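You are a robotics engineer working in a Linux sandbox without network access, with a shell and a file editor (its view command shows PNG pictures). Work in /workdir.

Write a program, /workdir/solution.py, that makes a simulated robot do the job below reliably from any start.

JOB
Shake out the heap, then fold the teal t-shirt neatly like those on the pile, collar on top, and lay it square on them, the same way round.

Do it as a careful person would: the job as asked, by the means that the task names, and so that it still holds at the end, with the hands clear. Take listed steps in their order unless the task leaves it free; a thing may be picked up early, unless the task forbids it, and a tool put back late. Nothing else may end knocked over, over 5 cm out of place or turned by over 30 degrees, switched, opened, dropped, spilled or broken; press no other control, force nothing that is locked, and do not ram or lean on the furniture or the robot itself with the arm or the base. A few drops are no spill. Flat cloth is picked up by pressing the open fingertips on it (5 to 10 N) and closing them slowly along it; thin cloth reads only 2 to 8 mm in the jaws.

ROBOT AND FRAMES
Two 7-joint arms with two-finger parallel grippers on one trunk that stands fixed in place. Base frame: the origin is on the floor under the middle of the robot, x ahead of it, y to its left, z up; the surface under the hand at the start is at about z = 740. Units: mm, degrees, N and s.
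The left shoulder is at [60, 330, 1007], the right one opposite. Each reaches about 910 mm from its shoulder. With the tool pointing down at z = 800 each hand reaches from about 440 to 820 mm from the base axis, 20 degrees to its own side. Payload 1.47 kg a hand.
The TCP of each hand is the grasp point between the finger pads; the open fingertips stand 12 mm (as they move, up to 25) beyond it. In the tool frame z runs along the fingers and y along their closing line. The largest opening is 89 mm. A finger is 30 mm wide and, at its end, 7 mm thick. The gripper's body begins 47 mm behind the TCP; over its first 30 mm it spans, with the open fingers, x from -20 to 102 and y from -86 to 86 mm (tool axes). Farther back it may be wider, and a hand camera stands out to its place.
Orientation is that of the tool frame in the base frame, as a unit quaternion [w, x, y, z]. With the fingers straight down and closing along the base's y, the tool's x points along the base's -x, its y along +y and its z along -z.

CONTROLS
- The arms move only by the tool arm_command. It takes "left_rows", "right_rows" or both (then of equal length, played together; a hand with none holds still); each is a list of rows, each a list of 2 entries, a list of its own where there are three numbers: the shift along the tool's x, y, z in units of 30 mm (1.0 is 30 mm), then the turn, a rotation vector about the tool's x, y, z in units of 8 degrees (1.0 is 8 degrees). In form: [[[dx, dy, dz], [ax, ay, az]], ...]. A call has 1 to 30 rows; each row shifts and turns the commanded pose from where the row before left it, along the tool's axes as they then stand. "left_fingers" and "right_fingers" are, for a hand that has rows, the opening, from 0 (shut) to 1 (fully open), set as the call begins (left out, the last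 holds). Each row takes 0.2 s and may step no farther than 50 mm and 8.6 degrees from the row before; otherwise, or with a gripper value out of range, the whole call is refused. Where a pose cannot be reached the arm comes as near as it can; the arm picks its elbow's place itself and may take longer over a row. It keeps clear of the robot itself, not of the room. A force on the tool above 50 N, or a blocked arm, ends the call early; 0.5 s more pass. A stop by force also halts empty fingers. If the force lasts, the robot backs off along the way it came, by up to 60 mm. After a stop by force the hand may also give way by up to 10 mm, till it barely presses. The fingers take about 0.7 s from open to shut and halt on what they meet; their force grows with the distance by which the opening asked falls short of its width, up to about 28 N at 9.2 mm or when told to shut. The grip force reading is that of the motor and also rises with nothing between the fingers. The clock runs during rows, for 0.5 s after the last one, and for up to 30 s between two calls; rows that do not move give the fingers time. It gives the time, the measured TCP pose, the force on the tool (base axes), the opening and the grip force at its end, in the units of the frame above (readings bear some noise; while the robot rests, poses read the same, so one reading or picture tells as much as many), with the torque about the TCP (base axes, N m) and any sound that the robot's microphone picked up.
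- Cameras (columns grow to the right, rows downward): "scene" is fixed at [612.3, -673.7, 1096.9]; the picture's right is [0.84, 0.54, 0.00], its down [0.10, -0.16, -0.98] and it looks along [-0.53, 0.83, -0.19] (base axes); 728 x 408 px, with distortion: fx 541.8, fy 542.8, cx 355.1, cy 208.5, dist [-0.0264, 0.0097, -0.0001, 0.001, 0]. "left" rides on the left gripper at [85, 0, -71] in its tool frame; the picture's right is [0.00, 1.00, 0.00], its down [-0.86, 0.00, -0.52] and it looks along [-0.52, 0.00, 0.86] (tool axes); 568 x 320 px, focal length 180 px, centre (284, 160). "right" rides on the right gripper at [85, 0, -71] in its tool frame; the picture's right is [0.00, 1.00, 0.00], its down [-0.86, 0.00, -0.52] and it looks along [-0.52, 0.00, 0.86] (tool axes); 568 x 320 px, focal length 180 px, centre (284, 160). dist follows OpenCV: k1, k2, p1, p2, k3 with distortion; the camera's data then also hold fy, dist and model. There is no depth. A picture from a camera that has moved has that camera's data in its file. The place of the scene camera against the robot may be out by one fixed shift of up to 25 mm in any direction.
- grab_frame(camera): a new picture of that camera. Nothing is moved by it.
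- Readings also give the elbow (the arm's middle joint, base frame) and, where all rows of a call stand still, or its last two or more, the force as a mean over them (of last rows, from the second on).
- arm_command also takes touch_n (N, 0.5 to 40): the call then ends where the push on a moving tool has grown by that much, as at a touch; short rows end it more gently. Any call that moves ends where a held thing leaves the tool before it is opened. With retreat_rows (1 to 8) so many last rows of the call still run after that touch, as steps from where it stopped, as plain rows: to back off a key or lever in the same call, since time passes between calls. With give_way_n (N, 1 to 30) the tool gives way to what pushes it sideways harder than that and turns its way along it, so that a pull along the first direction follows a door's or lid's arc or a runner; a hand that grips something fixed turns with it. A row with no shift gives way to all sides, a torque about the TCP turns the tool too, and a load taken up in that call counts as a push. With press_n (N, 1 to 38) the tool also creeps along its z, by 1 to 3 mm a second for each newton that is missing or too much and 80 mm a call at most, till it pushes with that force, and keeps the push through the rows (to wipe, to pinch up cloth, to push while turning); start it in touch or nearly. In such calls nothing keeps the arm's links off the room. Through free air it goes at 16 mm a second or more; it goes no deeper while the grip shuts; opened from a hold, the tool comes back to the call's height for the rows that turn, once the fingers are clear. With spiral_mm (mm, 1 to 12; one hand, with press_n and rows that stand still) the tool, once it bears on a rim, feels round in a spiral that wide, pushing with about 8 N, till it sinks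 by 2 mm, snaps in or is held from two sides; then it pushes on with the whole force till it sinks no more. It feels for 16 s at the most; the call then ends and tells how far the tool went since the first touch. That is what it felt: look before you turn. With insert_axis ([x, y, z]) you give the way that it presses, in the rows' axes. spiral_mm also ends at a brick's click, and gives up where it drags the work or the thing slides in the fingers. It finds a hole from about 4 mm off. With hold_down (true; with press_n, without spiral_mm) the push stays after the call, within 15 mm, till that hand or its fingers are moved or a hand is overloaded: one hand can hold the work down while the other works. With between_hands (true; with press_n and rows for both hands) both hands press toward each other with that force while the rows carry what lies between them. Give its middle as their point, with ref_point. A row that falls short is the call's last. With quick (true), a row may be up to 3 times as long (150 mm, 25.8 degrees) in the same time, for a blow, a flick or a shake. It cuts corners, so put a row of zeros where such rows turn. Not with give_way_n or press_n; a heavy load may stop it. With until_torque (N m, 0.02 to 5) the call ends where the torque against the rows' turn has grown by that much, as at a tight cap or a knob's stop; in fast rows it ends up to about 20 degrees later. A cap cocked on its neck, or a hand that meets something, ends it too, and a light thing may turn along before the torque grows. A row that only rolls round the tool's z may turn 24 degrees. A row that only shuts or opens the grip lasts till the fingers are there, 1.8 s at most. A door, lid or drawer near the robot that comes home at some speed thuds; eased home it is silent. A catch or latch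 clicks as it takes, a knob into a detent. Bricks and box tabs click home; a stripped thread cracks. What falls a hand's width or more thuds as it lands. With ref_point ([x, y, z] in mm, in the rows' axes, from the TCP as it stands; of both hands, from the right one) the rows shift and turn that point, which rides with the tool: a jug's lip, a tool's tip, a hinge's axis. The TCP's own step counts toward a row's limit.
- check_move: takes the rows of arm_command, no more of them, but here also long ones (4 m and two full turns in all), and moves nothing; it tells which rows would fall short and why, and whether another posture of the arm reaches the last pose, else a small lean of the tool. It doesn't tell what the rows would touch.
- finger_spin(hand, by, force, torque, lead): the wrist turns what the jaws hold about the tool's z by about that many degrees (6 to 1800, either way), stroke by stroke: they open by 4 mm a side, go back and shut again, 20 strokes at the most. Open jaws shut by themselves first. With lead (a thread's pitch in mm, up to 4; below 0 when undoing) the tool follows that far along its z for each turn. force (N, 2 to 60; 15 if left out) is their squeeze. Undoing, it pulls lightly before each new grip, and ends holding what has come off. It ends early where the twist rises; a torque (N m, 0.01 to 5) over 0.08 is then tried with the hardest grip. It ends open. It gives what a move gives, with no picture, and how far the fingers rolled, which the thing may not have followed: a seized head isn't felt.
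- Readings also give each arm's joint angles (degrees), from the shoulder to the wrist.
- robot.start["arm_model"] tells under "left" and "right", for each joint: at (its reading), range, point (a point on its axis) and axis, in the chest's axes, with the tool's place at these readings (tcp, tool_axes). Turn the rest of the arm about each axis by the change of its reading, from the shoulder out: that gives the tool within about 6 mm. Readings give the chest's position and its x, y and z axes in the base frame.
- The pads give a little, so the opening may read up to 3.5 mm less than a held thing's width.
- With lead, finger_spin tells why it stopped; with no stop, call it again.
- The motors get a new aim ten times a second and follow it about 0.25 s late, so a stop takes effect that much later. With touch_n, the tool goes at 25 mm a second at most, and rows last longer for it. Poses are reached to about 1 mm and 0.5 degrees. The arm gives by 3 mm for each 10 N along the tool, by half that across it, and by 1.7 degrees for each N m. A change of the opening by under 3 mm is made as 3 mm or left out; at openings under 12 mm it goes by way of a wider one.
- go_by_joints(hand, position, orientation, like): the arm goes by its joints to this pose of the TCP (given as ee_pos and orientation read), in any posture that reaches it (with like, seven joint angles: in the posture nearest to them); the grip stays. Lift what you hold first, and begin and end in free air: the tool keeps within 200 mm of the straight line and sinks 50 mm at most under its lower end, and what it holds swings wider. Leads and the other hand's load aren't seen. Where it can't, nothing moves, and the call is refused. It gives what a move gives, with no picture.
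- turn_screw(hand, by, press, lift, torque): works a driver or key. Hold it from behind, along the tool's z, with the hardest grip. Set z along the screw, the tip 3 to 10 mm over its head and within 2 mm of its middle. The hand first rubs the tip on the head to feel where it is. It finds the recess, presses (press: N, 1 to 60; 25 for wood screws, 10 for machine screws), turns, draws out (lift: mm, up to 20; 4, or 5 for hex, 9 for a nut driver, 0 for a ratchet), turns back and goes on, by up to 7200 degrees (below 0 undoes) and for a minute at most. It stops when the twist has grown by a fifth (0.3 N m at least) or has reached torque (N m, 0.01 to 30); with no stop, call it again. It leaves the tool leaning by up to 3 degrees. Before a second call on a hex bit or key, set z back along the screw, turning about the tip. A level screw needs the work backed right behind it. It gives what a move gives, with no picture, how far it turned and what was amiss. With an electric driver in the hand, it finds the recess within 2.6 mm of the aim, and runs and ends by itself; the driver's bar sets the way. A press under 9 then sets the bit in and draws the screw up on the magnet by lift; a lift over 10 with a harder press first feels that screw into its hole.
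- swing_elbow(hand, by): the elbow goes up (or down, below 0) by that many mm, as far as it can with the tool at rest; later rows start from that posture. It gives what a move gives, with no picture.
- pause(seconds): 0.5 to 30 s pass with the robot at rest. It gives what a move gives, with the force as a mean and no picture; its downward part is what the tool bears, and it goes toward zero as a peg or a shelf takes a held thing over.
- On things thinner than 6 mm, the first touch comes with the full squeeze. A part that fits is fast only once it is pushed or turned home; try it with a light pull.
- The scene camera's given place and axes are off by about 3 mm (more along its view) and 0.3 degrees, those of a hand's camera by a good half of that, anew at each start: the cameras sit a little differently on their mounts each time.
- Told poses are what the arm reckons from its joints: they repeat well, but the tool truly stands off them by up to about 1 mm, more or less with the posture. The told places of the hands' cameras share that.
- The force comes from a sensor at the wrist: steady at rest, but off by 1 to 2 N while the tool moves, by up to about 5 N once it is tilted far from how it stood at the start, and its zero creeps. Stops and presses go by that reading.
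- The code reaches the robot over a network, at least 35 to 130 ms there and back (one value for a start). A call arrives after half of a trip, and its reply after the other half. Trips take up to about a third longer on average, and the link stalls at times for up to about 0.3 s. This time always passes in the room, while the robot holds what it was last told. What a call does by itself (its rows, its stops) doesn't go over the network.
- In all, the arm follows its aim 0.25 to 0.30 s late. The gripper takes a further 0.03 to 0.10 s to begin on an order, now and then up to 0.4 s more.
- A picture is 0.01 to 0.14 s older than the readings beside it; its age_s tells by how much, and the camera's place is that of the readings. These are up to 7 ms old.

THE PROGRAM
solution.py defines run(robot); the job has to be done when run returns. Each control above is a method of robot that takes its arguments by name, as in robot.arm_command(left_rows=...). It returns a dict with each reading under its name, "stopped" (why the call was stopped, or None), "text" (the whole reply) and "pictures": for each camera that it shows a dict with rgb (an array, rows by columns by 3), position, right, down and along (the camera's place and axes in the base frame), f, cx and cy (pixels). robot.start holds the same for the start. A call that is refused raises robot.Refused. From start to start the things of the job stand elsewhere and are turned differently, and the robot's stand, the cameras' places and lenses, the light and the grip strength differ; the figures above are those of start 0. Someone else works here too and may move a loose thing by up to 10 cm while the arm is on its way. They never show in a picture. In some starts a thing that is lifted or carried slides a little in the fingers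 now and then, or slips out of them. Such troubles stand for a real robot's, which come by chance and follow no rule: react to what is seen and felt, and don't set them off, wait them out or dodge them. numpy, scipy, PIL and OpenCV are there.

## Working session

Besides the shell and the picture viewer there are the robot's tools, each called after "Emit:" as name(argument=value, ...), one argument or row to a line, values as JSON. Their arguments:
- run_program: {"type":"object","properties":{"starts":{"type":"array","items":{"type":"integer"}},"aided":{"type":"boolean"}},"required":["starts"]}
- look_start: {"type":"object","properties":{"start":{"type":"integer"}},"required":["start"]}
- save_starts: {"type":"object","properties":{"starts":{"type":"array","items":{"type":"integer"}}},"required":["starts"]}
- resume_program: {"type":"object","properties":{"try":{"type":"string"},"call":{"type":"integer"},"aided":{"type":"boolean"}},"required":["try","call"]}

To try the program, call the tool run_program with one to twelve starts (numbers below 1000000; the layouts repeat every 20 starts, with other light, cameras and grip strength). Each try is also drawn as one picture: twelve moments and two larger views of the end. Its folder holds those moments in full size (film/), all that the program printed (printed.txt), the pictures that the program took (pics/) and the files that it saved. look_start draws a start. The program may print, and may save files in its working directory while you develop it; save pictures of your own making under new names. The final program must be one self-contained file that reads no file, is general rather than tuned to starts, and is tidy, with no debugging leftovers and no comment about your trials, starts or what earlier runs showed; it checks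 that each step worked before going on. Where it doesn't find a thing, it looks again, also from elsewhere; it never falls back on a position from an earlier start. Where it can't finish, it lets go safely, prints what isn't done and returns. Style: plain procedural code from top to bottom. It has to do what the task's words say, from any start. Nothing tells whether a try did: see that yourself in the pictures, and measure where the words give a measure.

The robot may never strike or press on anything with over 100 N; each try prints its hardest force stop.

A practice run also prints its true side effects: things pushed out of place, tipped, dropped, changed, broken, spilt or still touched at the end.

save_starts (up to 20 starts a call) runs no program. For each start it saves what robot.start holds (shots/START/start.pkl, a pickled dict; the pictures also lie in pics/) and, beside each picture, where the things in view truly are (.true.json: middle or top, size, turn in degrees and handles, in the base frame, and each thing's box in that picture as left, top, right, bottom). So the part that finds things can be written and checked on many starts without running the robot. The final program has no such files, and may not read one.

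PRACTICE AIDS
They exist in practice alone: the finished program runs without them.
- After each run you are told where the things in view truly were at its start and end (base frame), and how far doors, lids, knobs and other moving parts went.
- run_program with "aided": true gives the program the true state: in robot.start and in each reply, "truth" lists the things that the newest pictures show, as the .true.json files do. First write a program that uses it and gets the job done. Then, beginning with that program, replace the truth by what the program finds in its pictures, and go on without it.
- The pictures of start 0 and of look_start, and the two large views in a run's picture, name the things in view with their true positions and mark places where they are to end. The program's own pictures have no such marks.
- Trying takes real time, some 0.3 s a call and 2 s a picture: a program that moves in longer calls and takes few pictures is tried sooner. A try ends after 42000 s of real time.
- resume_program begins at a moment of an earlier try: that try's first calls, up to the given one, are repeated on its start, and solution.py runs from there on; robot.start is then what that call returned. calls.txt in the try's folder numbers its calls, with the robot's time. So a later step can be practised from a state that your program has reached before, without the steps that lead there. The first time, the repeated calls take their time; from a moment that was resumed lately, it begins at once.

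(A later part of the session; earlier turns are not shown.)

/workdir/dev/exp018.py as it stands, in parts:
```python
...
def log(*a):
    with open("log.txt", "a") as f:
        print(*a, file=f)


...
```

Emit:
run_program(
  starts=[45,46,49,53,54,55,43,52,48,44,40,59],
  aided=true,
)

```text
start 45: the program ran to its end; ended at 436 s after 235 calls; force stops 0; side effects: none; picture: runs/018_start45/film.png
truly, at the start (base frame, mm): teal lab t-shirt middle [334.0, -112.0, 784.0], its own corners (two of the hem, then the upper outer ends) [[427.0, -104.0, 744.0], [323.0, -131.0, 742.0], [414.0, 13.0, 752.0], [402.0, -172.0, 741.0]], the middle of its top edge [224.0, -81.0, 745.0], 12% lying open; folded teal t-shirt middle [535.0, 242.0, 769.0], turned -105.0 degrees; folded teal t-shirt middle [550.0, 248.0, 749.0], turned -108.0 degrees
truly, at the end (base frame, mm): teal lab t-shirt middle [519.0, 249.0, 792.0], its own corners (two of the hem, then the upper outer ends) [[634.0, 305.0, 787.0], [631.0, 180.0, 781.0], [567.0, 251.0, 780.0], [582.0, 210.0, 791.0]], the middle of its top edge [691.0, 191.0, 781.0], 29% lying open; folded teal t-shirt middle [535.0, 242.0, 769.0], turned -105.0 degrees; folded teal t-shirt middle [550.0, 248.0, 749.0], turned -108.0 degrees
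Starting over: forced at done
time cap

start 46: the program ran to its end; ended at 325 s after 173 calls; force stops 0; side effects: none; picture: runs/018_start46/film.png
truly, at the start (base frame, mm): teal lab t-shirt middle [333.0, -112.0, 784.0], its own corners (two of the hem, then the upper outer ends) [[427.0, -104.0, 744.0], [323.0, -131.0, 742.0], [414.0, 13.0, 752.0], [402.0, -172.0, 741.0]], the middle of its top edge [224.0, -81.0, 745.0], 12% lying open; folded teal t-shirt middle [509.0, 212.0, 769.0], turned -100.0 degrees; folded teal t-shirt middle [524.0, 213.0, 749.0], turned -102.0 degrees
truly, at the end (base frame, mm): teal lab t-shirt middle [487.0, 213.0, 791.0], its own corners (two of the hem, then the upper outer ends) [[587.0, 216.0, 783.0], [597.0, 132.0, 783.0], [529.0, 192.0, 780.0], [533.0, 160.0, 790.0]], the middle of its top edge [669.0, 182.0, 781.0], 30% lying open; folded teal t-shirt middle [509.0, 212.0, 769.0], turned -100.0 degrees; folded teal t-shirt middle [524.0, 213.0, 749.0], turned -102.0 degrees
Starting over: forced at sleeves
time cap

start 49: the program ran to its end; ended at 401 s after 219 calls; force stops 0; side effects: lab tee is still touched; picture: runs/018_start49/film.png
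truly, at the start (base frame, mm): teal lab t-shirt middle [334.0, -112.0, 784.0], its own corners (two of the hem, then the upper outer ends) [[427.0, -104.0, 744.0], [323.0, -131.0, 742.0], [414.0, 13.0, 752.0], [402.0, -172.0, 741.0]], the middle of its top edge [224.0, -81.0, 745.0], 12% lying open; folded teal t-shirt middle [429.0, 264.0, 769.0], turned -101.0 degrees; folded teal t-shirt middle [444.0, 267.0, 749.0], turned -104.0 degrees
truly, at the end (base frame, mm): teal lab t-shirt middle [426.0, -324.0, 911.0], its own corners (two of the hem, then the upper outer ends) [[463.0, -385.0, 1327.0], [490.0, -353.0, 937.0], [357.0, -78.0, 746.0], [461.0, -453.0, 795.0]], the middle of its top edge [473.0, -206.0, 742.0], 16% lying open
Starting over: forced at done
Starting over: the shirt is not held by an end
time cap

start 53: the program ran to its end; ended at 402 s after 225 calls; force stops 0; side effects: lab tee is still touched; picture: runs/018_start53/film.png
truly, at the start (base frame, mm): teal lab t-shirt middle [317.0, -67.0, 784.0], its own corners (two of the hem, then the upper outer ends) [[223.0, -75.0, 744.0], [327.0, -49.0, 742.0], [237.0, -193.0, 752.0], [248.0, -8.0, 741.0]], the middle of its top edge [426.0, -99.0, 745.0], 12% lying open; folded teal t-shirt middle [433.0, 231.0, 769.0], turned -103.0 degrees; folded teal t-shirt middle [448.0, 235.0, 749.0], turned -106.0 degrees
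truly, at the end (base frame, mm): teal lab t-shirt middle [559.0, -138.0, 1145.0], its own corners (two of the hem, then the upper outer ends) [[579.0, -500.0, 1243.0], [588.0, -311.0, 1009.0], [612.0, 108.0, 1285.0], [510.0, -161.0, 903.0]], the middle of its top edge [579.0, 59.0, 1078.0], 20% lying open
Starting over: forced at done
Starting over: the shirt is not held by an end
time cap

start 54: the program ran to its end; ended at 400 s after 223 calls; force stops 0; side effects: none; picture: runs/018_start54/film.png
truly, at the start (base frame, mm): teal lab t-shirt middle [333.0, -112.0, 784.0], its own corners (two of the hem, then the upper outer ends) [[427.0, -104.0, 744.0], [323.0, -131.0, 742.0], [414.0, 13.0, 752.0], [402.0, -172.0, 741.0]], the middle of its top edge [224.0, -81.0, 745.0], 12% lying open; folded teal t-shirt middle [525.0, 243.0, 769.0], turned -92.0 degrees; folded teal t-shirt middle [542.0, 243.0, 749.0], turned -95.0 degrees
truly, at the end (base frame, mm): teal lab t-shirt middle [503.0, 248.0, 792.0], its own corners (two of the hem, then the upper outer ends) [[637.0, 294.0, 791.0], [604.0, 212.0, 785.0], [568.0, 233.0, 780.0], [554.0, 202.0, 800.0]], the middle of its top edge [689.0, 239.0, 781.0], 29% lying open; folded teal t-shirt middle [525.0, 243.0, 769.0], turned -93.0 degrees; folded teal t-shirt middle [542.0, 243.0, 749.0], turned -95.0 degrees
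Starting over: forced at sleeves
time cap

start 55: the program ran to its end; ended at 424 s after 235 calls; force stops 0; side effects: none; picture: runs/018_start55/film.png
truly, at the start (base frame, mm): teal lab t-shirt middle [317.0, -67.0, 784.0], its own corners (two of the hem, then the upper outer ends) [[223.0, -75.0, 744.0], [327.0, -49.0, 742.0], [237.0, -193.0, 752.0], [248.0, -8.0, 741.0]], the middle of its top edge [426.0, -99.0, 745.0], 12% lying open; folded teal t-shirt middle [521.0, 278.0, 769.0], turned -88.0 degrees; folded teal t-shirt middle [538.0, 284.0, 749.0], turned -91.0 degrees
truly, at the end (base frame, mm): teal lab t-shirt middle [497.0, 273.0, 791.0], its own corners (two of the hem, then the upper outer ends) [[633.0, 329.0, 785.0], [603.0, 226.0, 783.0], [548.0, 263.0, 780.0], [555.0, 234.0, 798.0]], the middle of its top edge [681.0, 282.0, 781.0], 30% lying open; folded teal t-shirt middle [521.0, 278.0, 769.0], turned -88.0 degrees; folded teal t-shirt middle [538.0, 284.0, 749.0], turned -91.0 degrees
Starting over: forced at done
time cap

start 43: the program ran to its end; ended at 401 s after 216 calls; force stops 0; side effects: lab tee is still touched; picture: runs/018_start43/film.png
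truly, at the start (base frame, mm): teal lab t-shirt middle [317.0, -67.0, 784.0], its own corners (two of the hem, then the upper outer ends) [[223.0, -75.0, 744.0], [327.0, -49.0, 742.0], [237.0, -193.0, 752.0], [248.0, -8.0, 741.0]], the middle of its top edge [426.0, -99.0, 745.0], 12% lying open; folded teal t-shirt middle [489.0, 261.0, 769.0], turned -74.0 degrees; folded teal t-shirt middle [501.0, 271.0, 749.0], turned -77.0 degrees
truly, at the end (base frame, mm): teal lab t-shirt middle [405.0, -395.0, 993.0], its own corners (two of the hem, then the upper outer ends) [[385.0, -489.0, 793.0], [427.0, -221.0, 742.0], [459.0, -404.0, 762.0], [471.0, -421.0, 1281.0]], the middle of its top edge [402.0, -316.0, 1117.0], 12% lying open
Starting over: forced at done
Starting over: the shirt is not held by an end
time cap

start 52: the program ran to its end; ended at 402 s after 213 calls; force stops 0; side effects: lab tee is still touched; picture: runs/018_start52/film.png
truly, at the start (base frame, mm): teal lab t-shirt middle [334.0, -112.0, 784.0], its own corners (two of the hem, then the upper outer ends) [[427.0, -104.0, 744.0], [323.0, -131.0, 742.0], [414.0, 13.0, 752.0], [402.0, -172.0, 741.0]], the middle of its top edge [224.0, -81.0, 745.0], 12% lying open; folded teal t-shirt middle [482.0, 281.0, 769.0], turned -87.0 degrees; folded teal t-shirt middle [498.0, 288.0, 749.0], turned -90.0 degrees
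truly, at the end (base frame, mm): teal lab t-shirt middle [370.0, -235.0, 752.0], its own corners (two of the hem, then the upper outer ends) [[320.0, 190.0, 856.0], [658.0, -41.0, 742.0], [478.0, -555.0, 741.0], [519.0, -261.0, 749.0]], the middle of its top edge [246.0, -510.0, 746.0], 60% lying open; folded teal t-shirt middle [482.0, 281.0, 769.0], turned -87.0 degrees; folded teal t-shirt middle [498.0, 288.0, 749.0], turned -90.0 degrees
Starting over: forced at sleeves
time cap

start 48: the program ran to its end; ended at 471 s after 255 calls; force stops 0; side effects: lab tee is still touched; picture: runs/018_start48/film.png
truly, at the start (base frame, mm): teal lab t-shirt middle [317.0, -67.0, 784.0], its own corners (two of the hem, then the upper outer ends) [[223.0, -75.0, 744.0], [327.0, -49.0, 742.0], [237.0, -193.0, 752.0], [248.0, -8.0, 741.0]], the middle of its top edge [426.0, -99.0, 745.0], 12% lying open; folded teal t-shirt middle [474.0, 264.0, 769.0], turned -76.0 degrees; folded teal t-shirt middle [487.0, 276.0, 749.0], turned -79.0 degrees
truly, at the end (base frame, mm): teal lab t-shirt middle [409.0, -76.0, 972.0], its own corners (two of the hem, then the upper outer ends) [[327.0, -36.0, 754.0], [371.0, -94.0, 742.0], [443.0, -121.0, 793.0], [410.0, -38.0, 935.0]], the middle of its top edge [441.0, -64.0, 1016.0], 10% lying open
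Starting over: some of the shirt juts out
Starting over: some of the shirt juts out
time cap

start 44: the program ran to its end; ended at 391 s after 210 calls; force stops 0; side effects: none; picture: runs/018_start44/film.png
truly, at the start (base frame, mm): teal lab t-shirt middle [334.0, -112.0, 784.0], its own corners (two of the hem, then the upper outer ends) [[427.0, -104.0, 744.0], [323.0, -131.0, 742.0], [414.0, 13.0, 752.0], [402.0, -172.0, 741.0]], the middle of its top edge [224.0, -81.0, 745.0], 12% lying open; folded teal t-shirt middle [552.0, 220.0, 769.0], turned -87.0 degrees; folded teal t-shirt middle [568.0, 227.0, 749.0], turned -90.0 degrees
truly, at the end (base frame, mm): teal lab t-shirt middle [525.0, 212.0, 793.0], its own corners (two of the hem, then the upper outer ends) [[632.0, 218.0, 791.0], [623.0, 175.0, 791.0], [591.0, 224.0, 781.0], [599.0, 188.0, 797.0]], the middle of its top edge [718.0, 220.0, 781.0], 30% lying open; folded teal t-shirt middle [552.0, 220.0, 769.0], turned -87.0 degrees; folded teal t-shirt middle [568.0, 227.0, 749.0], turned -90.0 degrees
Starting over: forced at done
time cap

start 40: the program ran to its end; ended at 401 s after 210 calls; force stops 0; side effects: lab tee is still touched; picture: runs/018_start40/film.png
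truly, at the start (base frame, mm): teal lab t-shirt middle [317.0, -67.0, 784.0], its own corners (two of the hem, then the upper outer ends) [[223.0, -75.0, 744.0], [327.0, -49.0, 742.0], [237.0, -193.0, 752.0], [248.0, -8.0, 741.0]], the middle of its top edge [426.0, -99.0, 745.0], 12% lying open; folded teal t-shirt middle [507.0, 243.0, 769.0], turned -72.0 degrees; folded teal t-shirt middle [518.0, 251.0, 749.0], turned -75.0 degrees
truly, at the end (base frame, mm): teal lab t-shirt middle [367.0, -253.0, 746.0], its own corners (two of the hem, then the upper outer ends) [[315.0, 191.0, 742.0], [601.0, -149.0, 743.0], [319.0, -601.0, 748.0], [618.0, -183.0, 741.0]], the middle of its top edge [407.0, -498.0, 742.0], 56% lying open; folded teal t-shirt middle [507.0, 243.0, 769.0], turned -72.0 degrees; folded teal t-shirt middle [518.0, 251.0, 749.0], turned -75.0 degrees
Starting over: some of the shirt juts out
time cap

start 59: the program ran to its end; ended at 395 s after 223 calls; force stops 0; side effects: none; picture: runs/018_start59/film.png
truly, at the start (base frame, mm): teal lab t-shirt middle [334.0, -112.0, 784.0], its own corners (two of the hem, then the upper outer ends) [[427.0, -104.0, 744.0], [323.0, -131.0, 742.0], [414.0, 13.0, 752.0], [402.0, -172.0, 741.0]], the middle of its top edge [224.0, -81.0, 745.0], 12% lying open; folded teal t-shirt middle [460.0, 250.0, 769.0], turned -73.0 degrees; folded teal t-shirt middle [471.0, 258.0, 749.0], turned -76.0 degrees
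truly, at the end (base frame, mm): teal lab t-shirt middle [439.0, 236.0, 792.0], its own corners (two of the hem, then the upper outer ends) [[556.0, 316.0, 780.0], [558.0, 254.0, 786.0], [504.0, 261.0, 780.0], [492.0, 202.0, 801.0]], the middle of its top edge [618.0, 296.0, 781.0], 29% lying open; folded teal t-shirt middle [460.0, 250.0, 769.0], turned -73.0 degrees; folded teal t-shirt middle [471.0, 258.0, 749.0], turned -76.0 degrees
Starting over: forced at sleeves
time cap
```

```bash
cd /workdir; cp dev/p1.py dev/p1_018.py; cp dev/p2.py dev/p2_018.py; cd dev; cat brief.py; python3 brief.py 018
```

```text
import sys,re,glob
for d in sorted(glob.glob(f'../runs/{sys.argv[1]}_start*')):
    o=[];last=''
    for l in open(d+'/log.txt'):
        if re.match(r'#\d+ t=',l):last=l.strip()
        if l.startswith('vary'):o.append(l.strip()[5:])
        m=re.match(r'NOTE (\S+) (\w+) ?(.*)',l)
        if not m:continue
        t,k,r=m.groups();n=re.findall(r'-?\d+\.?\d*',r)
        if k=='span' and float(n[0])>550:o.append('sp'+n[0][:3])
        if k=='collar':o.append(f'@{float(t):.0f} '+('none' if not n else f'c({float(n[3]):.0f},{float(n[4]):.0f},{float(n[5]):.0f}){n[6]}'))
        if k=='flat':o.append('FLAT')
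        if k=='sleeves':o.append('slv'+'/'.join(x[:3] for x in n))
        if k=='halved':o.append(f'HALF L{float(n[3]):.0f} s{float(n[4]):.0f}')
        if k=='far':o.append(f'far{float(n[0]):.0f}')
        if k=='print':o.append('PRINT '+','.join(f'{float(x):.0f}' for x in n))
        if k=='done':o.append(f'DONE@{t}')
        if k=='setback':o.append('!!'+r[:34])
    print(d[8:].split('start')[1],' '.join(o),'|',last[:70])
40 10 ('done',) (8.0, 462.0, 6.0) sp780 @61 c(559,-455,-47)0.94 FLAT @119 c(645,-357,-1)0.94 slv312/279 HALF L364 s2 far-80 PRINT 9,-4,-1 !!some of the shirt juts out sp714 @246 c(585,-59,27)0.87 sp744 @296 none sp761 @343 c(546,1,41)0.42 sp746 @394 c(397,-543,-56)0.54 | #210 t=401.3 w=15173 pinch/set_fingers n=4
43 6 ('done',) (20.0, 462.0, 0.0) sp704 @56 none sp741 @106 none sp748 @155 c(545,-414,-41)0.89 FLAT @210 c(648,-342,0)0.87 slv309/309 HALF L362 s0 far-77 PRINT 3,6,0 DONE@249.5 !!forced at done !!the shirt is not held by an end sp736 @382 none | #216 t=401.0 w=16236 shake_out/hang_and_trail n=8
44 9 ('done',) (20.0, 462.0, 0.0) sp762 @59 c(472,-476,-54)0.84 FLAT @120 c(647,-327,2)0.88 slv294/297 HALF L375 s-1 far-103 PRINT 6,1,0 DONE@159.9 !!forced at done sp645 @242 none sp756 @290 c(548,-429,-46)0.92 FLAT @349 c(642,-335,-1)0.91 slv291/291 HALF L368 s2 far-87 PRINT 6,-9,-1 DONE@390.3 | #208 t=390.3 w=15526 _run_code/check_on_pile n=3
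45 0 ('done',) (20.0, 462.0, 0.0) sp763 @58 c(481,-483,-54)0.84 FLAT @117 c(646,-356,-1)0.89 slv294/267 HALF L373 s-0 far-99 PRINT 5,4,0 DONE@158.6 !!forced at done sp647 @242 none sp701 @290 none sp780 @340 c(549,-479,-48)0.88 FLAT @397 c(642,-328,2)0.96 slv276/285 HALF L363 s-4 far-79 PRINT 5,-6,0 DONE@435.6 | #233 t=435.6 w=16942 _run_code/check_on_pile n=3
46 1 ('sleeves',) (8.0, 462.0, 6.0) sp747 @58 c(488,-451,-52)0.93 FLAT @116 c(647,-338,1)0.93 slv306/306 !!forced at sleeves sp752 @175 none sp750 @225 c(537,-465,-49)0.93 FLAT @284 c(647,-347,-1)0.95 slv294/291 HALF L376 s1 far-105 PRINT 5,7,-1 DONE@324.3 | #171 t=324.3 w=13136 _run_code/check_on_pile n=3
48 8 ('done',) (8.0, 462.0, 6.0) sp739 @62 c(475,-451,-53)0.91 FLAT @122 c(646,-341,0)0.91 slv300/291 HALF L375 s1 far-102 PRINT 11,14,3 !!some of the shirt juts out sp648 @246 none sp699 @294 none sp779 @344 c(538,-454,-45)0.9 FLAT @403 c(640,-331,2)0.92 slv300/300 HALF L361 s-3 far-100 PRINT 14,2,4 !!some of the shirt juts out | #255 t=470.9 w=17961 _run_code/put_down n=8
49 2 ('done',) (8.0, 462.0, 6.0) sp765 @56 c(478,-488,-54)0.88 FLAT @115 c(652,-326,2)0.95 slv294/303 HALF L378 s-2 far-108 PRINT 10,2,1 DONE@154.2 !!forced at done !!the shirt is not held by an end sp744 @284 none sp750 @334 none sp695 @384 none | #219 t=401.0 w=16330 shake_out/hang_and_trail n=8
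52 7 ('sleeves',) (8.0, 462.0, 6.0) sp766 @58 c(478,-482,-53)0.89 FLAT @117 c(654,-354,-1)0.93 slv324/288 !!forced at sleeves sp613 @169 none sp741 @217 none sp645 @265 none sp778 @312 c(416,-394,-29)0.47 sp780 @362 c(596,-20,35)0.95 sp717 | #213 t=401.7 w=15120 shake_out/lay_diagonal n=8
53 3 ('done',) (20.0, 462.0, 0.0) sp759 @59 c(487,-483,-54)0.87 FLAT @114 c(655,-357,-2)0.93 slv303/306 HALF L381 s0 far-115 PRINT 10,11,1 DONE@151.9 !!forced at done sp651 @234 c(414,-21,37)0.31 sp608 @281 none !!the shirt is not held by an end sp728 @372 none | #225 t=401.9 w=15588 shake_out/lay_diagonal n=9
54 4 ('sleeves',) (8.0, 462.0, 6.0) sp753 @59 c(487,-472,-55)0.87 FLAT @113 c(642,-350,-0)0.9 slv306/258 !!forced at sleeves sp601 @164 none sp739 @209 none sp739 @258 none sp776 @305 c(526,-485,-51)0.95 FLAT @363 c(647,-339,1)0.95 slv306/285 HALF L374 s-1 far-99 PRINT 11,-2,0 DONE@400.3 | #221 t=400.3 w=15489 _run_code/check_on_pile n=3
55 5 ('done',) (8.0, 462.0, 6.0) sp748 @60 c(479,-464,-52)0.91 FLAT @119 c(650,-333,4)0.95 slv300/303 HALF L375 s-2 far-103 PRINT 5,4,-2 DONE@156.0 !!forced at done sp632 @238 none sp751 @287 none sp780 @337 c(559,-481,-48)0.87 FLAT @390 c(644,-341,1)0.94 slv306/288 HALF L369 s-1 far-91 PRINT 5,-0,0 DONE@424.0 | #233 t=424.0 w=17863 _run_code/check_on_pile n=3
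59 11 ('sleeves',) (8.0, 462.0, 6.0) sp752 @56 c(495,-477,-54)0.88 FLAT @112 c(652,-365,-2)0.92 slv300/276 !!forced at sleeves sp620 @160 none sp743 @207 none sp764 @253 none sp780 @302 c(532,-492,-51)0.93 FLAT @356 c(651,-350,0)0.93 slv300/288 HALF L371 s-3 far-95 PRINT 3,-16,2 DONE@394.6 | #221 t=394.6 w=15741 _run_code/check_on_pile n=3
```

```bash
cd /workdir/dev; cat fin.py seq.py ends.py lg.py side.py pn.py
```

```text
"""fin.py run starts : the last overhead picture in the pile's frame"""
from geo import *
import glob,re,json,sys
from pn import noted
def pile_truth(run,k):
    t=json.load(open(f'../shots/{int(k)%20}/pics/000_left.true.json')) if 0 else None
def inframe(p,pose,z,s=1.25,n=400):
    a=np.radians(pose[2]);f=np.array([np.cos(a),np.sin(a),0]);l=np.array([-np.sin(a),np.cos(a),0])
    i,j=np.mgrid[0:n,0:n-60];P=np.array([pose[0],pose[1],z])+((n/2-i)*s)[...,None]*f+(((n-60)/2-j)*s)[...,None]*l
    r=P-p['position'];d=r@np.array(p['along']);u=p['cx']+p['f']*(r@np.array(p['right']))/d;v=p['cy']+p['f']*(r@np.array(p['down']))/d
    im=cv2.remap(p['rgb'],u.astype(np.float32),v.astype(np.float32),cv2.INTER_CUBIC)
    px=lambda x,y:(int((n-60)/2-y/s),int(n/2-x/s))
    return im,px,lambda q:px((np.array(q)-[pose[0],pose[1],0])@f,(np.array(q)-[pose[0],pose[1],0])@l)
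if __name__=='__main__':
    ims=[]
    for k in sys.argv[2].split(','):
        for f,l,tr in noted(sys.argv[1],k,'laid'):
            pose=[float(x) for x in re.findall(r'-?\d+\.?\d*',l.split('[')[1].split(']')[0])]
            im,px,w=inframe(loadpic(f),pose,795);im=np.clip(im*(110/np.median(im[150:250,120:220,1])),0,255).astype(np.uint8)
            cv2.rectangle(im,px(186,143),px(-186,-143),(255,255,0),1)
            if tr:
                for p,c in zip(tr['own_corners']+[tr['neck']],[(255,0,0)]*2+[(255,0,255)]*2+[(255,255,255)]):cv2.circle(im,w(p),3,c,1)
                for p in tr['corners']:cv2.drawMarker(im,w(p),(0,255,0),0,8)
            cv2.putText(im,k,(3,14),0,.5,(255,255,0),1);ims.append(im)
    while len(ims)%4:ims.append(ims[0]*0)
    cv2.imwrite('../v/a.png',np.vstack([np.hstack(ims[i:i+4]) for i in range(0,len(ims),4)])[:,:,::-1])
"""seq.py run starts [max]: diagonal, flat and halved states in a row"""
from geo import *
import re,json,sys,glob
rows=[];s=2.7;N=int(sys.argv[3]) if len(sys.argv)>3 else 6
for k in sys.argv[2].split(','):
    d=f'../runs/{sys.argv[1]}_start{k}';fs={c:[f for f in sorted(glob.glob(f'{d}/pics/*{c}.png')) if '/000_' not in f] for c in('left','right')};n={'left':0,'right':0};tr=None;ims=[]
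    L=open(d+'/log.txt').read().split('\n');px=lambda p:(int((0-p[1])/s),int((830-p[0])/s))
    for i,l in enumerate(L):
        for c in n:
            if re.match(r'#\d+ pic '+c,l):n[c]+=1
        if 'TRUTH' in l:tr=json.loads(l.split('TRUTH')[1])
        m=re.match(r'NOTE (\S+) (collar|flat)',l)
        if m:
            c='left' if m[2]=='flat' else 'right'
            im=np.clip(ortho(loadpic(fs[c][n[c]-1]),744,150,830,-660,0,s)*1.35,0,255).astype(np.uint8);cv2.putText(im,f'{k} {m[1]}',(3,14),0,.5,(255,255,0),1);ims.append(im)
            if tr:
                for p,c in zip(tr['own_corners']+[tr['neck']],[(255,0,0),(255,128,0),(255,0,255),(128,128,255),(255,255,255)]):cv2.circle(im,px(p),3,c,1)
        if ims and re.search(r'(take_end|lay_flat|fold_across|onto_pile)/pinch',l):
            for j in (1,2):
                if L[i+j].startswith('  '):
                    p=eval(L[i+j].split('[')[1].split(']')[0])
                    if p[2]<776:cv2.drawMarker(ims[-1],px(p),(0,255,0),0,9,1)
    rows.append(np.hstack((ims+[ims[0]*0]*N)[:N]))
cv2.imwrite('../v/a.png',np.vstack(rows)[:,:,::-1])
from geo import *
import re,json,sys
from pn import noted
rows=[];s=3.3;N=int(sys.argv[3])
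for k in sys.argv[2].split(','):
    ims=[]
    for f,l,tr in noted(sys.argv[1],k,r'NOTE \S+ end','right')[1:]:
        im=np.clip(ortho(loadpic(f),744,150,780,-700,200,s)*1.3,0,255).astype(np.uint8);cv2.putText(im,f'{k} '+l.split()[1],(3,14),0,.5,(255,255,0),1);ims.append(im)
        px=lambda p:(int((200-p[1])/s),int((780-p[0])/s))
        if tr:
            for p,c in zip(tr['own_corners']+[tr['neck']],[(255,0,0),(255,128,0),(255,0,255),(128,128,255),(255,255,255)]):cv2.circle(im,px(p),3,c,1)
        e=[float(x) for x in re.findall(r'-?\d+\.?\d*',l.split('[')[1].split(']')[0])];cv2.drawMarker(im,px(e),(0,255,0),0,10,1)
    rows+=ims
while len(rows)%N:rows.append(rows[0]*0)
cv2.imwrite('../v/a.png',np.vstack([np.hstack(rows[i:i+N]) for i in range(0,len(rows),N)])[:,:,::-1])
import sys,re,json
run=sys.argv[1]
for k in sys.argv[2].split(','):
    print('==',k);prev='';pic=''
    for l in open(f'../runs/{run}_start{k}/log.txt'):
        if l.startswith('#'):
            if ' pic ' in l:pic=l.split()[0]+l.split()[2][0]
            else:prev=l.split()[3].split('/')[-1]
            if 'stopped' in l and 'force on the tool changed' not in l:print('  ',l[:170].strip())
        elif 'TRUTH' in l:
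            t=json.loads(l.split('TRUTH')[1]);f=lambda p:'(%d,%d,%d)'%(p[0],p[1],p[2]-740)
            if len(sys.argv)<4 or re.search(sys.argv[3],prev+pic):print('  ',pic,prev[:14],'hem',*map(f,t['own_corners'][:2]),'slv',*map(f,t['own_corners'][2:]),'neck',f(t['neck']),t['lies_open'],int(t['top_z']-740))
        elif l.startswith('NOTE') and ' pile ' not in l and len(sys.argv)<4:print('  ',l.strip()[5:])
"""side.py run starts: last scene picture zoomed on the pile"""
from geo import *
import glob,re,json,sys
from pn import noted
ims=[]
for k in sys.argv[2].split(','):
    for f,l,tr in noted(sys.argv[1],k,'laid')[-1:]:
        pose=[float(x) for x in re.findall(r'-?\d+\.?\d*',l.split('[')[1].split(']')[0])]
        p=loadpic(sorted(glob.glob(f'../runs/{sys.argv[1]}_start{k}/pics/*scene.png'))[-1])
        r=np.array([pose[0],pose[1],790])-p['position'];d=r@np.array(p['along']);u=p['cx']+p['f']*(r@np.array(p['right']))/d;v=p['cy']+p['f']*(r@np.array(p['down']))/d
        s=d/p['f']/0.85
        M=np.array([[s,0,300-s*u],[0,s,110-s*v]]);im=cv2.warpAffine(p['rgb'],M,(600,220),flags=cv2.INTER_CUBIC)
        if im.mean()<5:continue
        im=np.clip(im*1.8,0,255).astype(np.uint8);cv2.putText(im,f"{k} top {tr['top_z'] if tr else ''}",(3,14),0,.5,(255,255,0),1);ims.append(im)
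while len(ims)%2:ims.append(ims[0]*0)
cv2.imwrite('../v/a.png',np.vstack([np.hstack(ims[i:i+2]) for i in range(0,len(ims),2)])[:,:,::-1])
"""pn.py run starts regex [cam] [scale] [cols]: top views of the picture before each NOTE that matches"""
from geo import *
import glob,re,json,sys
def noted(run,k,pat,cam='left'):
    d=f'../runs/{run}_start{k}';fs=[f for f in sorted(glob.glob(f'{d}/pics/*{cam}.png')) if '/000_' not in f];n=0;out=[];tr=None
    for l in open(d+'/log.txt'):
        if re.match(r'#\d+ pic '+cam,l):n+=1
        if 'TRUTH' in l:tr=json.loads(l.split('TRUTH')[1])
        if l.startswith('NOTE') and re.search(pat,l) and n:out.append((fs[n-1],l.strip(),tr))
    return out
if __name__=='__main__':
    a=sys.argv;s=float(a[5]) if len(a)>5 else 2.2;cols=int(a[6]) if len(a)>6 else 4;ims=[]
    for k in a[2].split(','):
        for f,l,tr in noted(a[1],k,a[3],a[4] if len(a)>4 else 'left'):
            im=np.clip(ortho(loadpic(f),744,150,800,-820,100,s)*1.3,0,255).astype(np.uint8);im=grid(im,800,100,s);cv2.putText(im,f'{k} '+f.split('/')[-1][:5]+' '+l.split()[1],(30,14),0,.5,(255,255,0),1);ims.append(im)
            if tr:
                for p,c in zip(tr['own_corners']+[tr['neck']],[(255,0,0)]*2+[(255,0,255)]*2+[(255,255,255)]):cv2.circle(im,(int((100-p[1])/s),int((800-p[0])/s)),3,c,1)
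    while len(ims)%cols:ims.append(ims[0]*0)
    cv2.imwrite('../v/a.png',np.vstack([np.hstack(ims[i:i+cols]) for i in range(0,len(ims),cols)])[:,:,::-1])
```

```bash
cd /workdir/dev; python3 fin.py 018 43,44,45,53,46,49,54,55,59,40,48; cp ../v/a.png ../v/fin018.png; grep -h "NOTE.*edge" ../runs/018_start40/log.txt ../runs/018_start48/log.txt
```

```text
NOTE 159.3 edge 90.0 [141 141 144 144 144 144 144 144 144 147 147 144 150 153 150 150 150 150 150 150 147]
NOTE 159.3 edge -90.0 [165 168 168 162 162 156 156 156 156 153 153 153 150 153 150 153 150 150 150 150 150]
NOTE 161.3 edge 90.0 [144 147 147 150 150 150 150 150 153 147 147 147 147 147 147 150 147 147 147 147 147]
NOTE 161.3 edge -90.0 [168 168 168 165 162 156 159 162 159 159 156 156 156 156 156 156 153 153 150 150 147]
NOTE 446.5 edge 90.0 [147 147 150 150 156 156 156 159 159 156 156 156 156 159 162 162 159 156 156 153 150]
NOTE 446.5 edge -90.0 [159 165 165 165 165 162 162 162 159 162 159 159 159 159 159 156 156 156 156 153 153]
```

View /workdir/v/fin018.png

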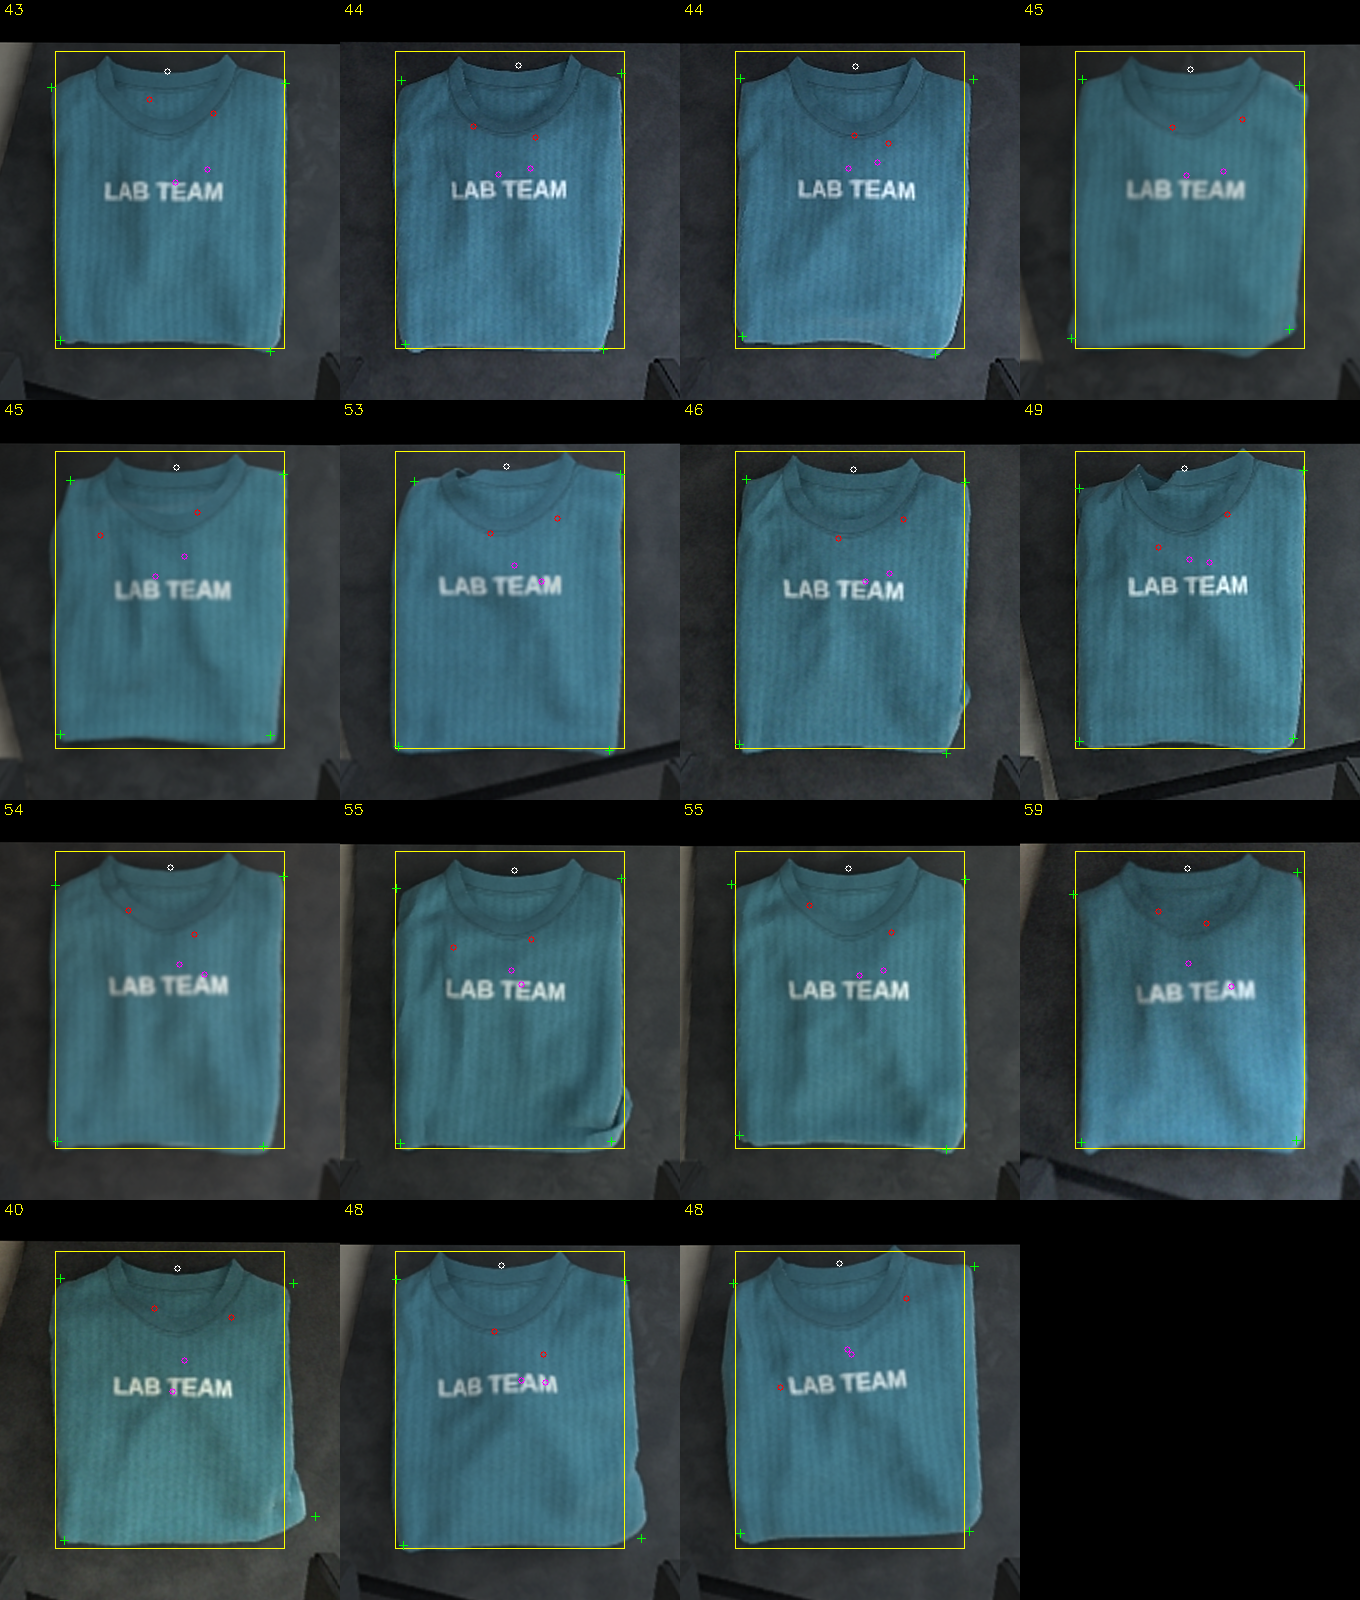

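```bash
cd /workdir/dev; cat > edg.py <<'E'
import sys,re,glob,json,numpy as np
for run in sys.argv[1:]:
  for d in sorted(glob.glob(f'../runs/{run}_start*')):
    try:L=open(d+'/log.txt').read().split('\n')
    except: continue
    v=[l for l in L if l.startswith('vary')];tr=None;half=far=''
    for i,l in enumerate(L):
        if 'TRUTH' in l:tr=json.loads(l.split('TRUTH')[1])
        if re.match(r'NOTE \S+ halved',l):half=re.findall(r'-?\d+\.?\d*',l.split('halved')[1])[3:5]
        if re.match(r'NOTE \S+ sleeves',l):slv=re.findall(r'\d+',l.split('sleeves')[1])[::2]
        if re.match(r'NOTE \S+ laid',l):
            pose=[float(x) for x in re.findall(r'-?\d+\.?\d*',l.split('[')[1].split(']')[0])];a=np.radians(pose[2]);R=np.array([[np.cos(a),np.sin(a)],[-np.sin(a),np.cos(a)]])
            c=[R@(np.array(p[:2])-pose[:2]) for p in tr['corners']] if tr else []
            c=sorted(c,key=lambda p:(p[0]>0,p[1]>0))
            e={m[1]:[int(x) for x in m[2].split()] for m in [re.search(r'edge (\S+) \[(.*)\]',x) for x in L[i:i+12]] if m}
            r=e.get('-90.0',[0]*21);lf=e.get('90.0',[0]*21)
            print(d[8:].replace('_start',' '),'NEW' if v and '(8.0' in v[0] else 'old',f'az{pose[2]:4.0f} x{pose[0]:.0f} y{pose[1]:.0f}',half,' '.join(f'({p[0]:.0f},{p[1]:.0f})' for p in c),'R',r[0],r[3],r[10],r[-1],'L',lf[0],lf[10],lf[-1],'top',tr and tr['top_z'])
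E
python3 edg.py 017 018; python3 side.py 018 43,44,45,53,46,54,55,59
```

```text
017 24 old az   2 x552 y220 ['369.0', '-2.13'] (-184,-110) (-183,132) (162,-136) (138,140) R 129 129 129 135 L 141 141 144 top 818.0
017 25 old az -15 x535 y242 ['373.0', '0.82'] (-152,-131) (-175,137) (164,-139) (131,167) R 0 0 0 0 L 141 147 162 top 814.0
017 26 old az -10 x509 y211 ['369.33', '-2.45'] (-183,-123) (-175,144) (159,-141) (137,147) R 135 135 138 141 L 147 138 141 top 812.0
017 29 old az -12 x434 y265 ['374.0', '1.15'] (-178,-131) (-181,139) (140,-149) (134,148) R 138 144 144 147 L 150 147 144 top 815.0
017 32 old az   2 x484 y282 ['371.0', '-0.57'] (-183,-118) (-168,146) (160,-133) (148,137) R 129 132 129 132 L 150 150 147 top 816.0
017 33 old az -14 x435 y235 ['366.33', '0.98'] (-180,-109) (-179,134) (160,-134) (154,132) R 132 132 138 141 L 144 144 144 top 815.0
018 40 NEW az  17 x506 y245 ['364.0', '1.72'] (-145,-182) (-176,132) (145,-154) (151,137) R 165 162 153 150 L 141 147 147 top 817.0
018 43 old az  16 x493 y262 ['362.33', '0.49'] (-189,-125) (-175,137) (146,-144) (140,149) R 138 144 144 144 L 141 150 150 top 814.0
018 44 old az   2 x551 y223 ['375.33', '-1.39'] (-187,-117) (-180,131) (158,-140) (149,136) R 129 132 138 138 L 141 147 138 top 818.0
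018 44 old az   2 x551 y221 ['367.67', '2.13'] (-193,-107) (-170,135) (151,-155) (151,137) R 132 138 144 150 L 141 141 138 top 822.0
018 45 old az -15 x534 y242 ['373.33', '-0.33'] (-162,-124) (-173,148) (144,-137) (151,134) R 135 132 144 144 L 150 150 141 top 823.0
018 45 old az -15 x534 y242 ['363.33', '-3.6'] (-170,-126) (-168,137) (157,-142) (149,124) R 135 138 147 144 L 144 147 135 top 823.0
018 46 NEW az -10 x509 y215 ['376.33', '1.06'] (-192,-121) (-180,138) (146,-145) (151,130) R 135 147 144 150 L 144 144 138 top 818.0
018 48 NEW az  14 x475 y267 ['375.0', '1.15'] (-173,-165) (-182,133) (150,-145) (151,142) R 168 165 156 147 L 144 147 147 top 825.0
018 48 NEW az  14 x475 y267 ['361.33', '-3.03'] (-164,-150) (-167,137) (167,-155) (145,145) R 159 165 159 153 L 147 156 150 top 821.0
018 49 NEW az -12 x433 y262 ['378.0', '-2.05'] (-173,-129) (-177,138) (162,-142) (139,139) R 138 138 141 144 L 141 144 141 top 818.0
018 53 old az -14 x434 y231 ['381.33', '0.25'] (-188,-124) (-183,139) (157,-138) (148,120) R 135 138 141 144 L 153 147 132 top 815.0
018 54 NEW az  -2 x524 y246 ['373.67', '-1.39'] (-183,-117) (-177,140) (155,-141) (143,143) R 132 138 138 141 L 153 153 147 top 817.0
018 55 NEW az   2 x517 y274 ['375.33', '-2.37'] (-177,-127) (-179,137) (152,-139) (140,142) R 144 144 141 141 L 147 150 138 top 821.0
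018 55 NEW az   2 x517 y274 ['369.33', '-0.57'] (-187,-120) (-170,139) (151,-144) (144,148) R 144 147 144 144 L 144 147 147 top 817.0
018 59 NEW az  16 x461 y247 ['371.33', '-3.11'] (-176,-133) (-179,136) (160,-135) (132,146) R 141 147 141 141 L 138 138 141 top 820.0
```

```bash
cd /workdir/dev; python3 seq.py 018 40,49,52,53,43 8; cp ../v/a.png ../v/seq018.png; python3 lg.py 018 49,53 | cut -c1-170 | awk '/forced at/{p=1} /^==/{p=0;print} p' | head -120
```

```text
== 49
   154.2 setback forced at done
   159.7 beside 9
   #107l go_to_lookout hem (423,-223,2) (354,-239,15) slv (390,29,1) (403,-52,14) neck (439,18,60) 0.21 91
   190.6 end [ 416.3 -326.2  740. ] [ 376.1 -116.5  740. ] None 8657
   #117s hang_and_trail hem (454,-12,573) (431,-19,793) slv (450,0,471) (533,-79,324) neck (335,-52,333) 0.1 918
   #120l hang_and_trail hem (431,-686,53) (448,-714,287) slv (422,-650,9) (391,-549,1) neck (398,-408,3) 0.17 418
   209.6 corner [ 391.3 -432.9  740. ]
   209.6 setback the shirt is not held by an end
   #133l go_to_lookout hem (449,-334,1) (468,-507,18) slv (419,-236,13) (381,-283,1) neck (429,-59,2) 0.27 64
   234.1 end [396. -68. 740.] [ 407.3 -319.2  740. ] [411.4 -95.5  77.5] 10608
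   #143s hang_and_trail hem (453,-100,256) (432,-54,237) slv (465,-17,544) (470,-3,581) neck (456,-47,872) 0.07 915
   #146l hang_and_trail hem (408,-356,2) (429,-303,16) slv (472,-629,49) (472,-671,66) neck (444,-703,354) 0.21 408
   254.4 corner [ 456.1 -246.8  740. ]
   266.8 span 744.86
   #160l go_to_lookout hem (465,30,9) (384,71,2) slv (468,-345,1) (439,-346,14) neck (245,-535,7) 0.44 59
   283.5 collar None
   283.5 end [ 562.1 -113.3  740. ] [ 359.5 -195.6  740. ] None 16512
   #168s hang_and_trail hem (459,-83,754) (451,-98,656) slv (443,-32,238) (348,-114,314) neck (491,-76,292) 0.09 921
   #171l hang_and_trail hem (456,-671,232) (455,-653,144) slv (437,-264,32) (302,-411,5) neck (468,-372,19) 0.24 409
   305.9 corner [ 371.6 -230.2  740. ]
   318.1 span 750.78
   #185l go_to_lookout hem (343,-486,2) (395,-412,2) slv (429,-1,54) (435,-149,1) neck (422,5,19) 0.4 64
   334.4 collar None
   334.4 end [461.2 -31.  740. ] [ 350.7 -225.1  740. ] None 15297
   #193s hang_and_trail hem (377,-64,307) (404,-55,180) slv (429,-33,476) (477,-71,756) neck (430,-23,846) 0.08 921
   #196l hang_and_trail hem (370,-361,10) (360,-300,2) slv (403,-535,28) (405,-670,269) neck (444,-677,343) 0.19 413
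   356.0 corner [ 363.9 -315.9  740. ]
   367.7 span 695.0
   #210l go_to_lookout hem (574,-82,2) (309,156,44) slv (541,-260,11) (309,-470,15) neck (270,-492,27) 0.49 59
   383.9 collar None
   383.9 end [ 574.5 -106.5  740. ] [ 357.  -202.9  740. ] None 19176
   #218s hang_and_trail hem (442,-43,890) (428,-3,493) slv (375,14,146) (488,-96,345) neck (477,-53,178) 0.09 924
== 53
   151.9 setback forced at done
   159.7 beside 77
   #107l go_to_lookout hem (368,-219,2) (381,-250,1) slv (436,-21,14) (420,-41,16) neck (453,-14,61) 0.21 108
   188.7 end [ 405. -310.  740.] [ 394.4 -137.9  740. ] None 7925
   #117s hang_and_trail hem (395,-29,609) (392,-9,655) slv (468,-52,394) (485,-158,376) neck (380,-17,295) 0.09 913
   #120l hang_and_trail hem (495,-690,94) (491,-689,139) slv (416,-509,1) (348,-520,1) neck (474,-344,2) 0.2 409
   209.3 corner [ 440. -370.  740.]
   219.3 span 651.29
   #134l go_to_lookout hem (507,-418,2) (473,-447,5) slv (472,-105,13) (451,-72,1) neck (273,83,29) 0.54 68
   234.4 collar [382.1 -40.7  40.3] [414.1 -20.7  37.3] 0.31
   234.4 end [ 626.1 -267.5  740. ] [ 367.6 -250.5  740. ] [382.1 -40.7  40.3] 21330
   #142s hang_and_trail hem (458,8,707) (453,-10,688) slv (399,-86,277) (475,-20,292) neck (347,-72,386) 0.1 931
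   #145l hang_and_trail hem (494,-699,176) (455,-708,186) slv (397,-379,1) (496,-445,1) neck (384,-352,33) 0.21 413
   255.7 corner [ 433.1 -325.   740. ]
   265.2 span 608.4
   #159l go_to_lookout hem (429,-400,4) (418,-425,2) slv (466,94,56) (504,90,57) neck (273,131,41) 0.61 107
   280.6 collar None
   280.6 end [ 604.7 -176.3  740. ] [ 401.2 -190.3  740. ] None 21936
   #167s hang_and_trail hem (538,-50,655) (495,-21,617) slv (436,-102,423) (430,-52,458) neck (467,9,365) 0.09 926
   #170l hang_and_trail hem (379,-714,144) (415,-730,111) slv (373,-580,1) (404,-541,16) neck (476,-445,12) 0.16 412
   300.1 corner [ 428.4 -469.   740. ]
   300.1 setback the shirt is not held by an end
   #183l go_to_lookout hem (419,-398,11) (427,-368,1) slv (397,-155,4) (411,-168,40) neck (479,-98,2) 0.3 60
   324.7 end [474.6 -90.2 740. ] [ 416.5 -304.   740. ] None 12384
   #193s hang_and_trail hem (449,4,273) (391,35,240) slv (379,32,545) (483,-121,617) neck (447,-46,895) 0.08 913
   #196l hang_and_trail hem (424,-364,17) (505,-320,16) slv (517,-698,45) (324,-655,143) neck (440,-693,378) 0.25 417
   344.8 corner [ 427.7 -295.   740. ]
   355.9 span 728.26
   #210l go_to_lookout hem (476,-27,2) (312,80,41) slv (485,-313,5) (328,-399,2) neck (227,-531,28) 0.41 62
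   371.8 collar None
   371.8 end [ 493.  -102.4  740. ] [ 325.1 -219.9  740. ] None 15637
   #218s hang_and_trail hem (449,-38,850) (479,-2,556) slv (458,-52,179) (367,-142,349) neck (470,-57,249) 0.08 921
   #221l hang_and_trail hem (449,-692,330) (395,-699,47) slv (477,-251,1) (324,-447,4) neck (432,-325,2) 0.22 409
   393.5 corner [ 428.2 -220.   740. ]
```

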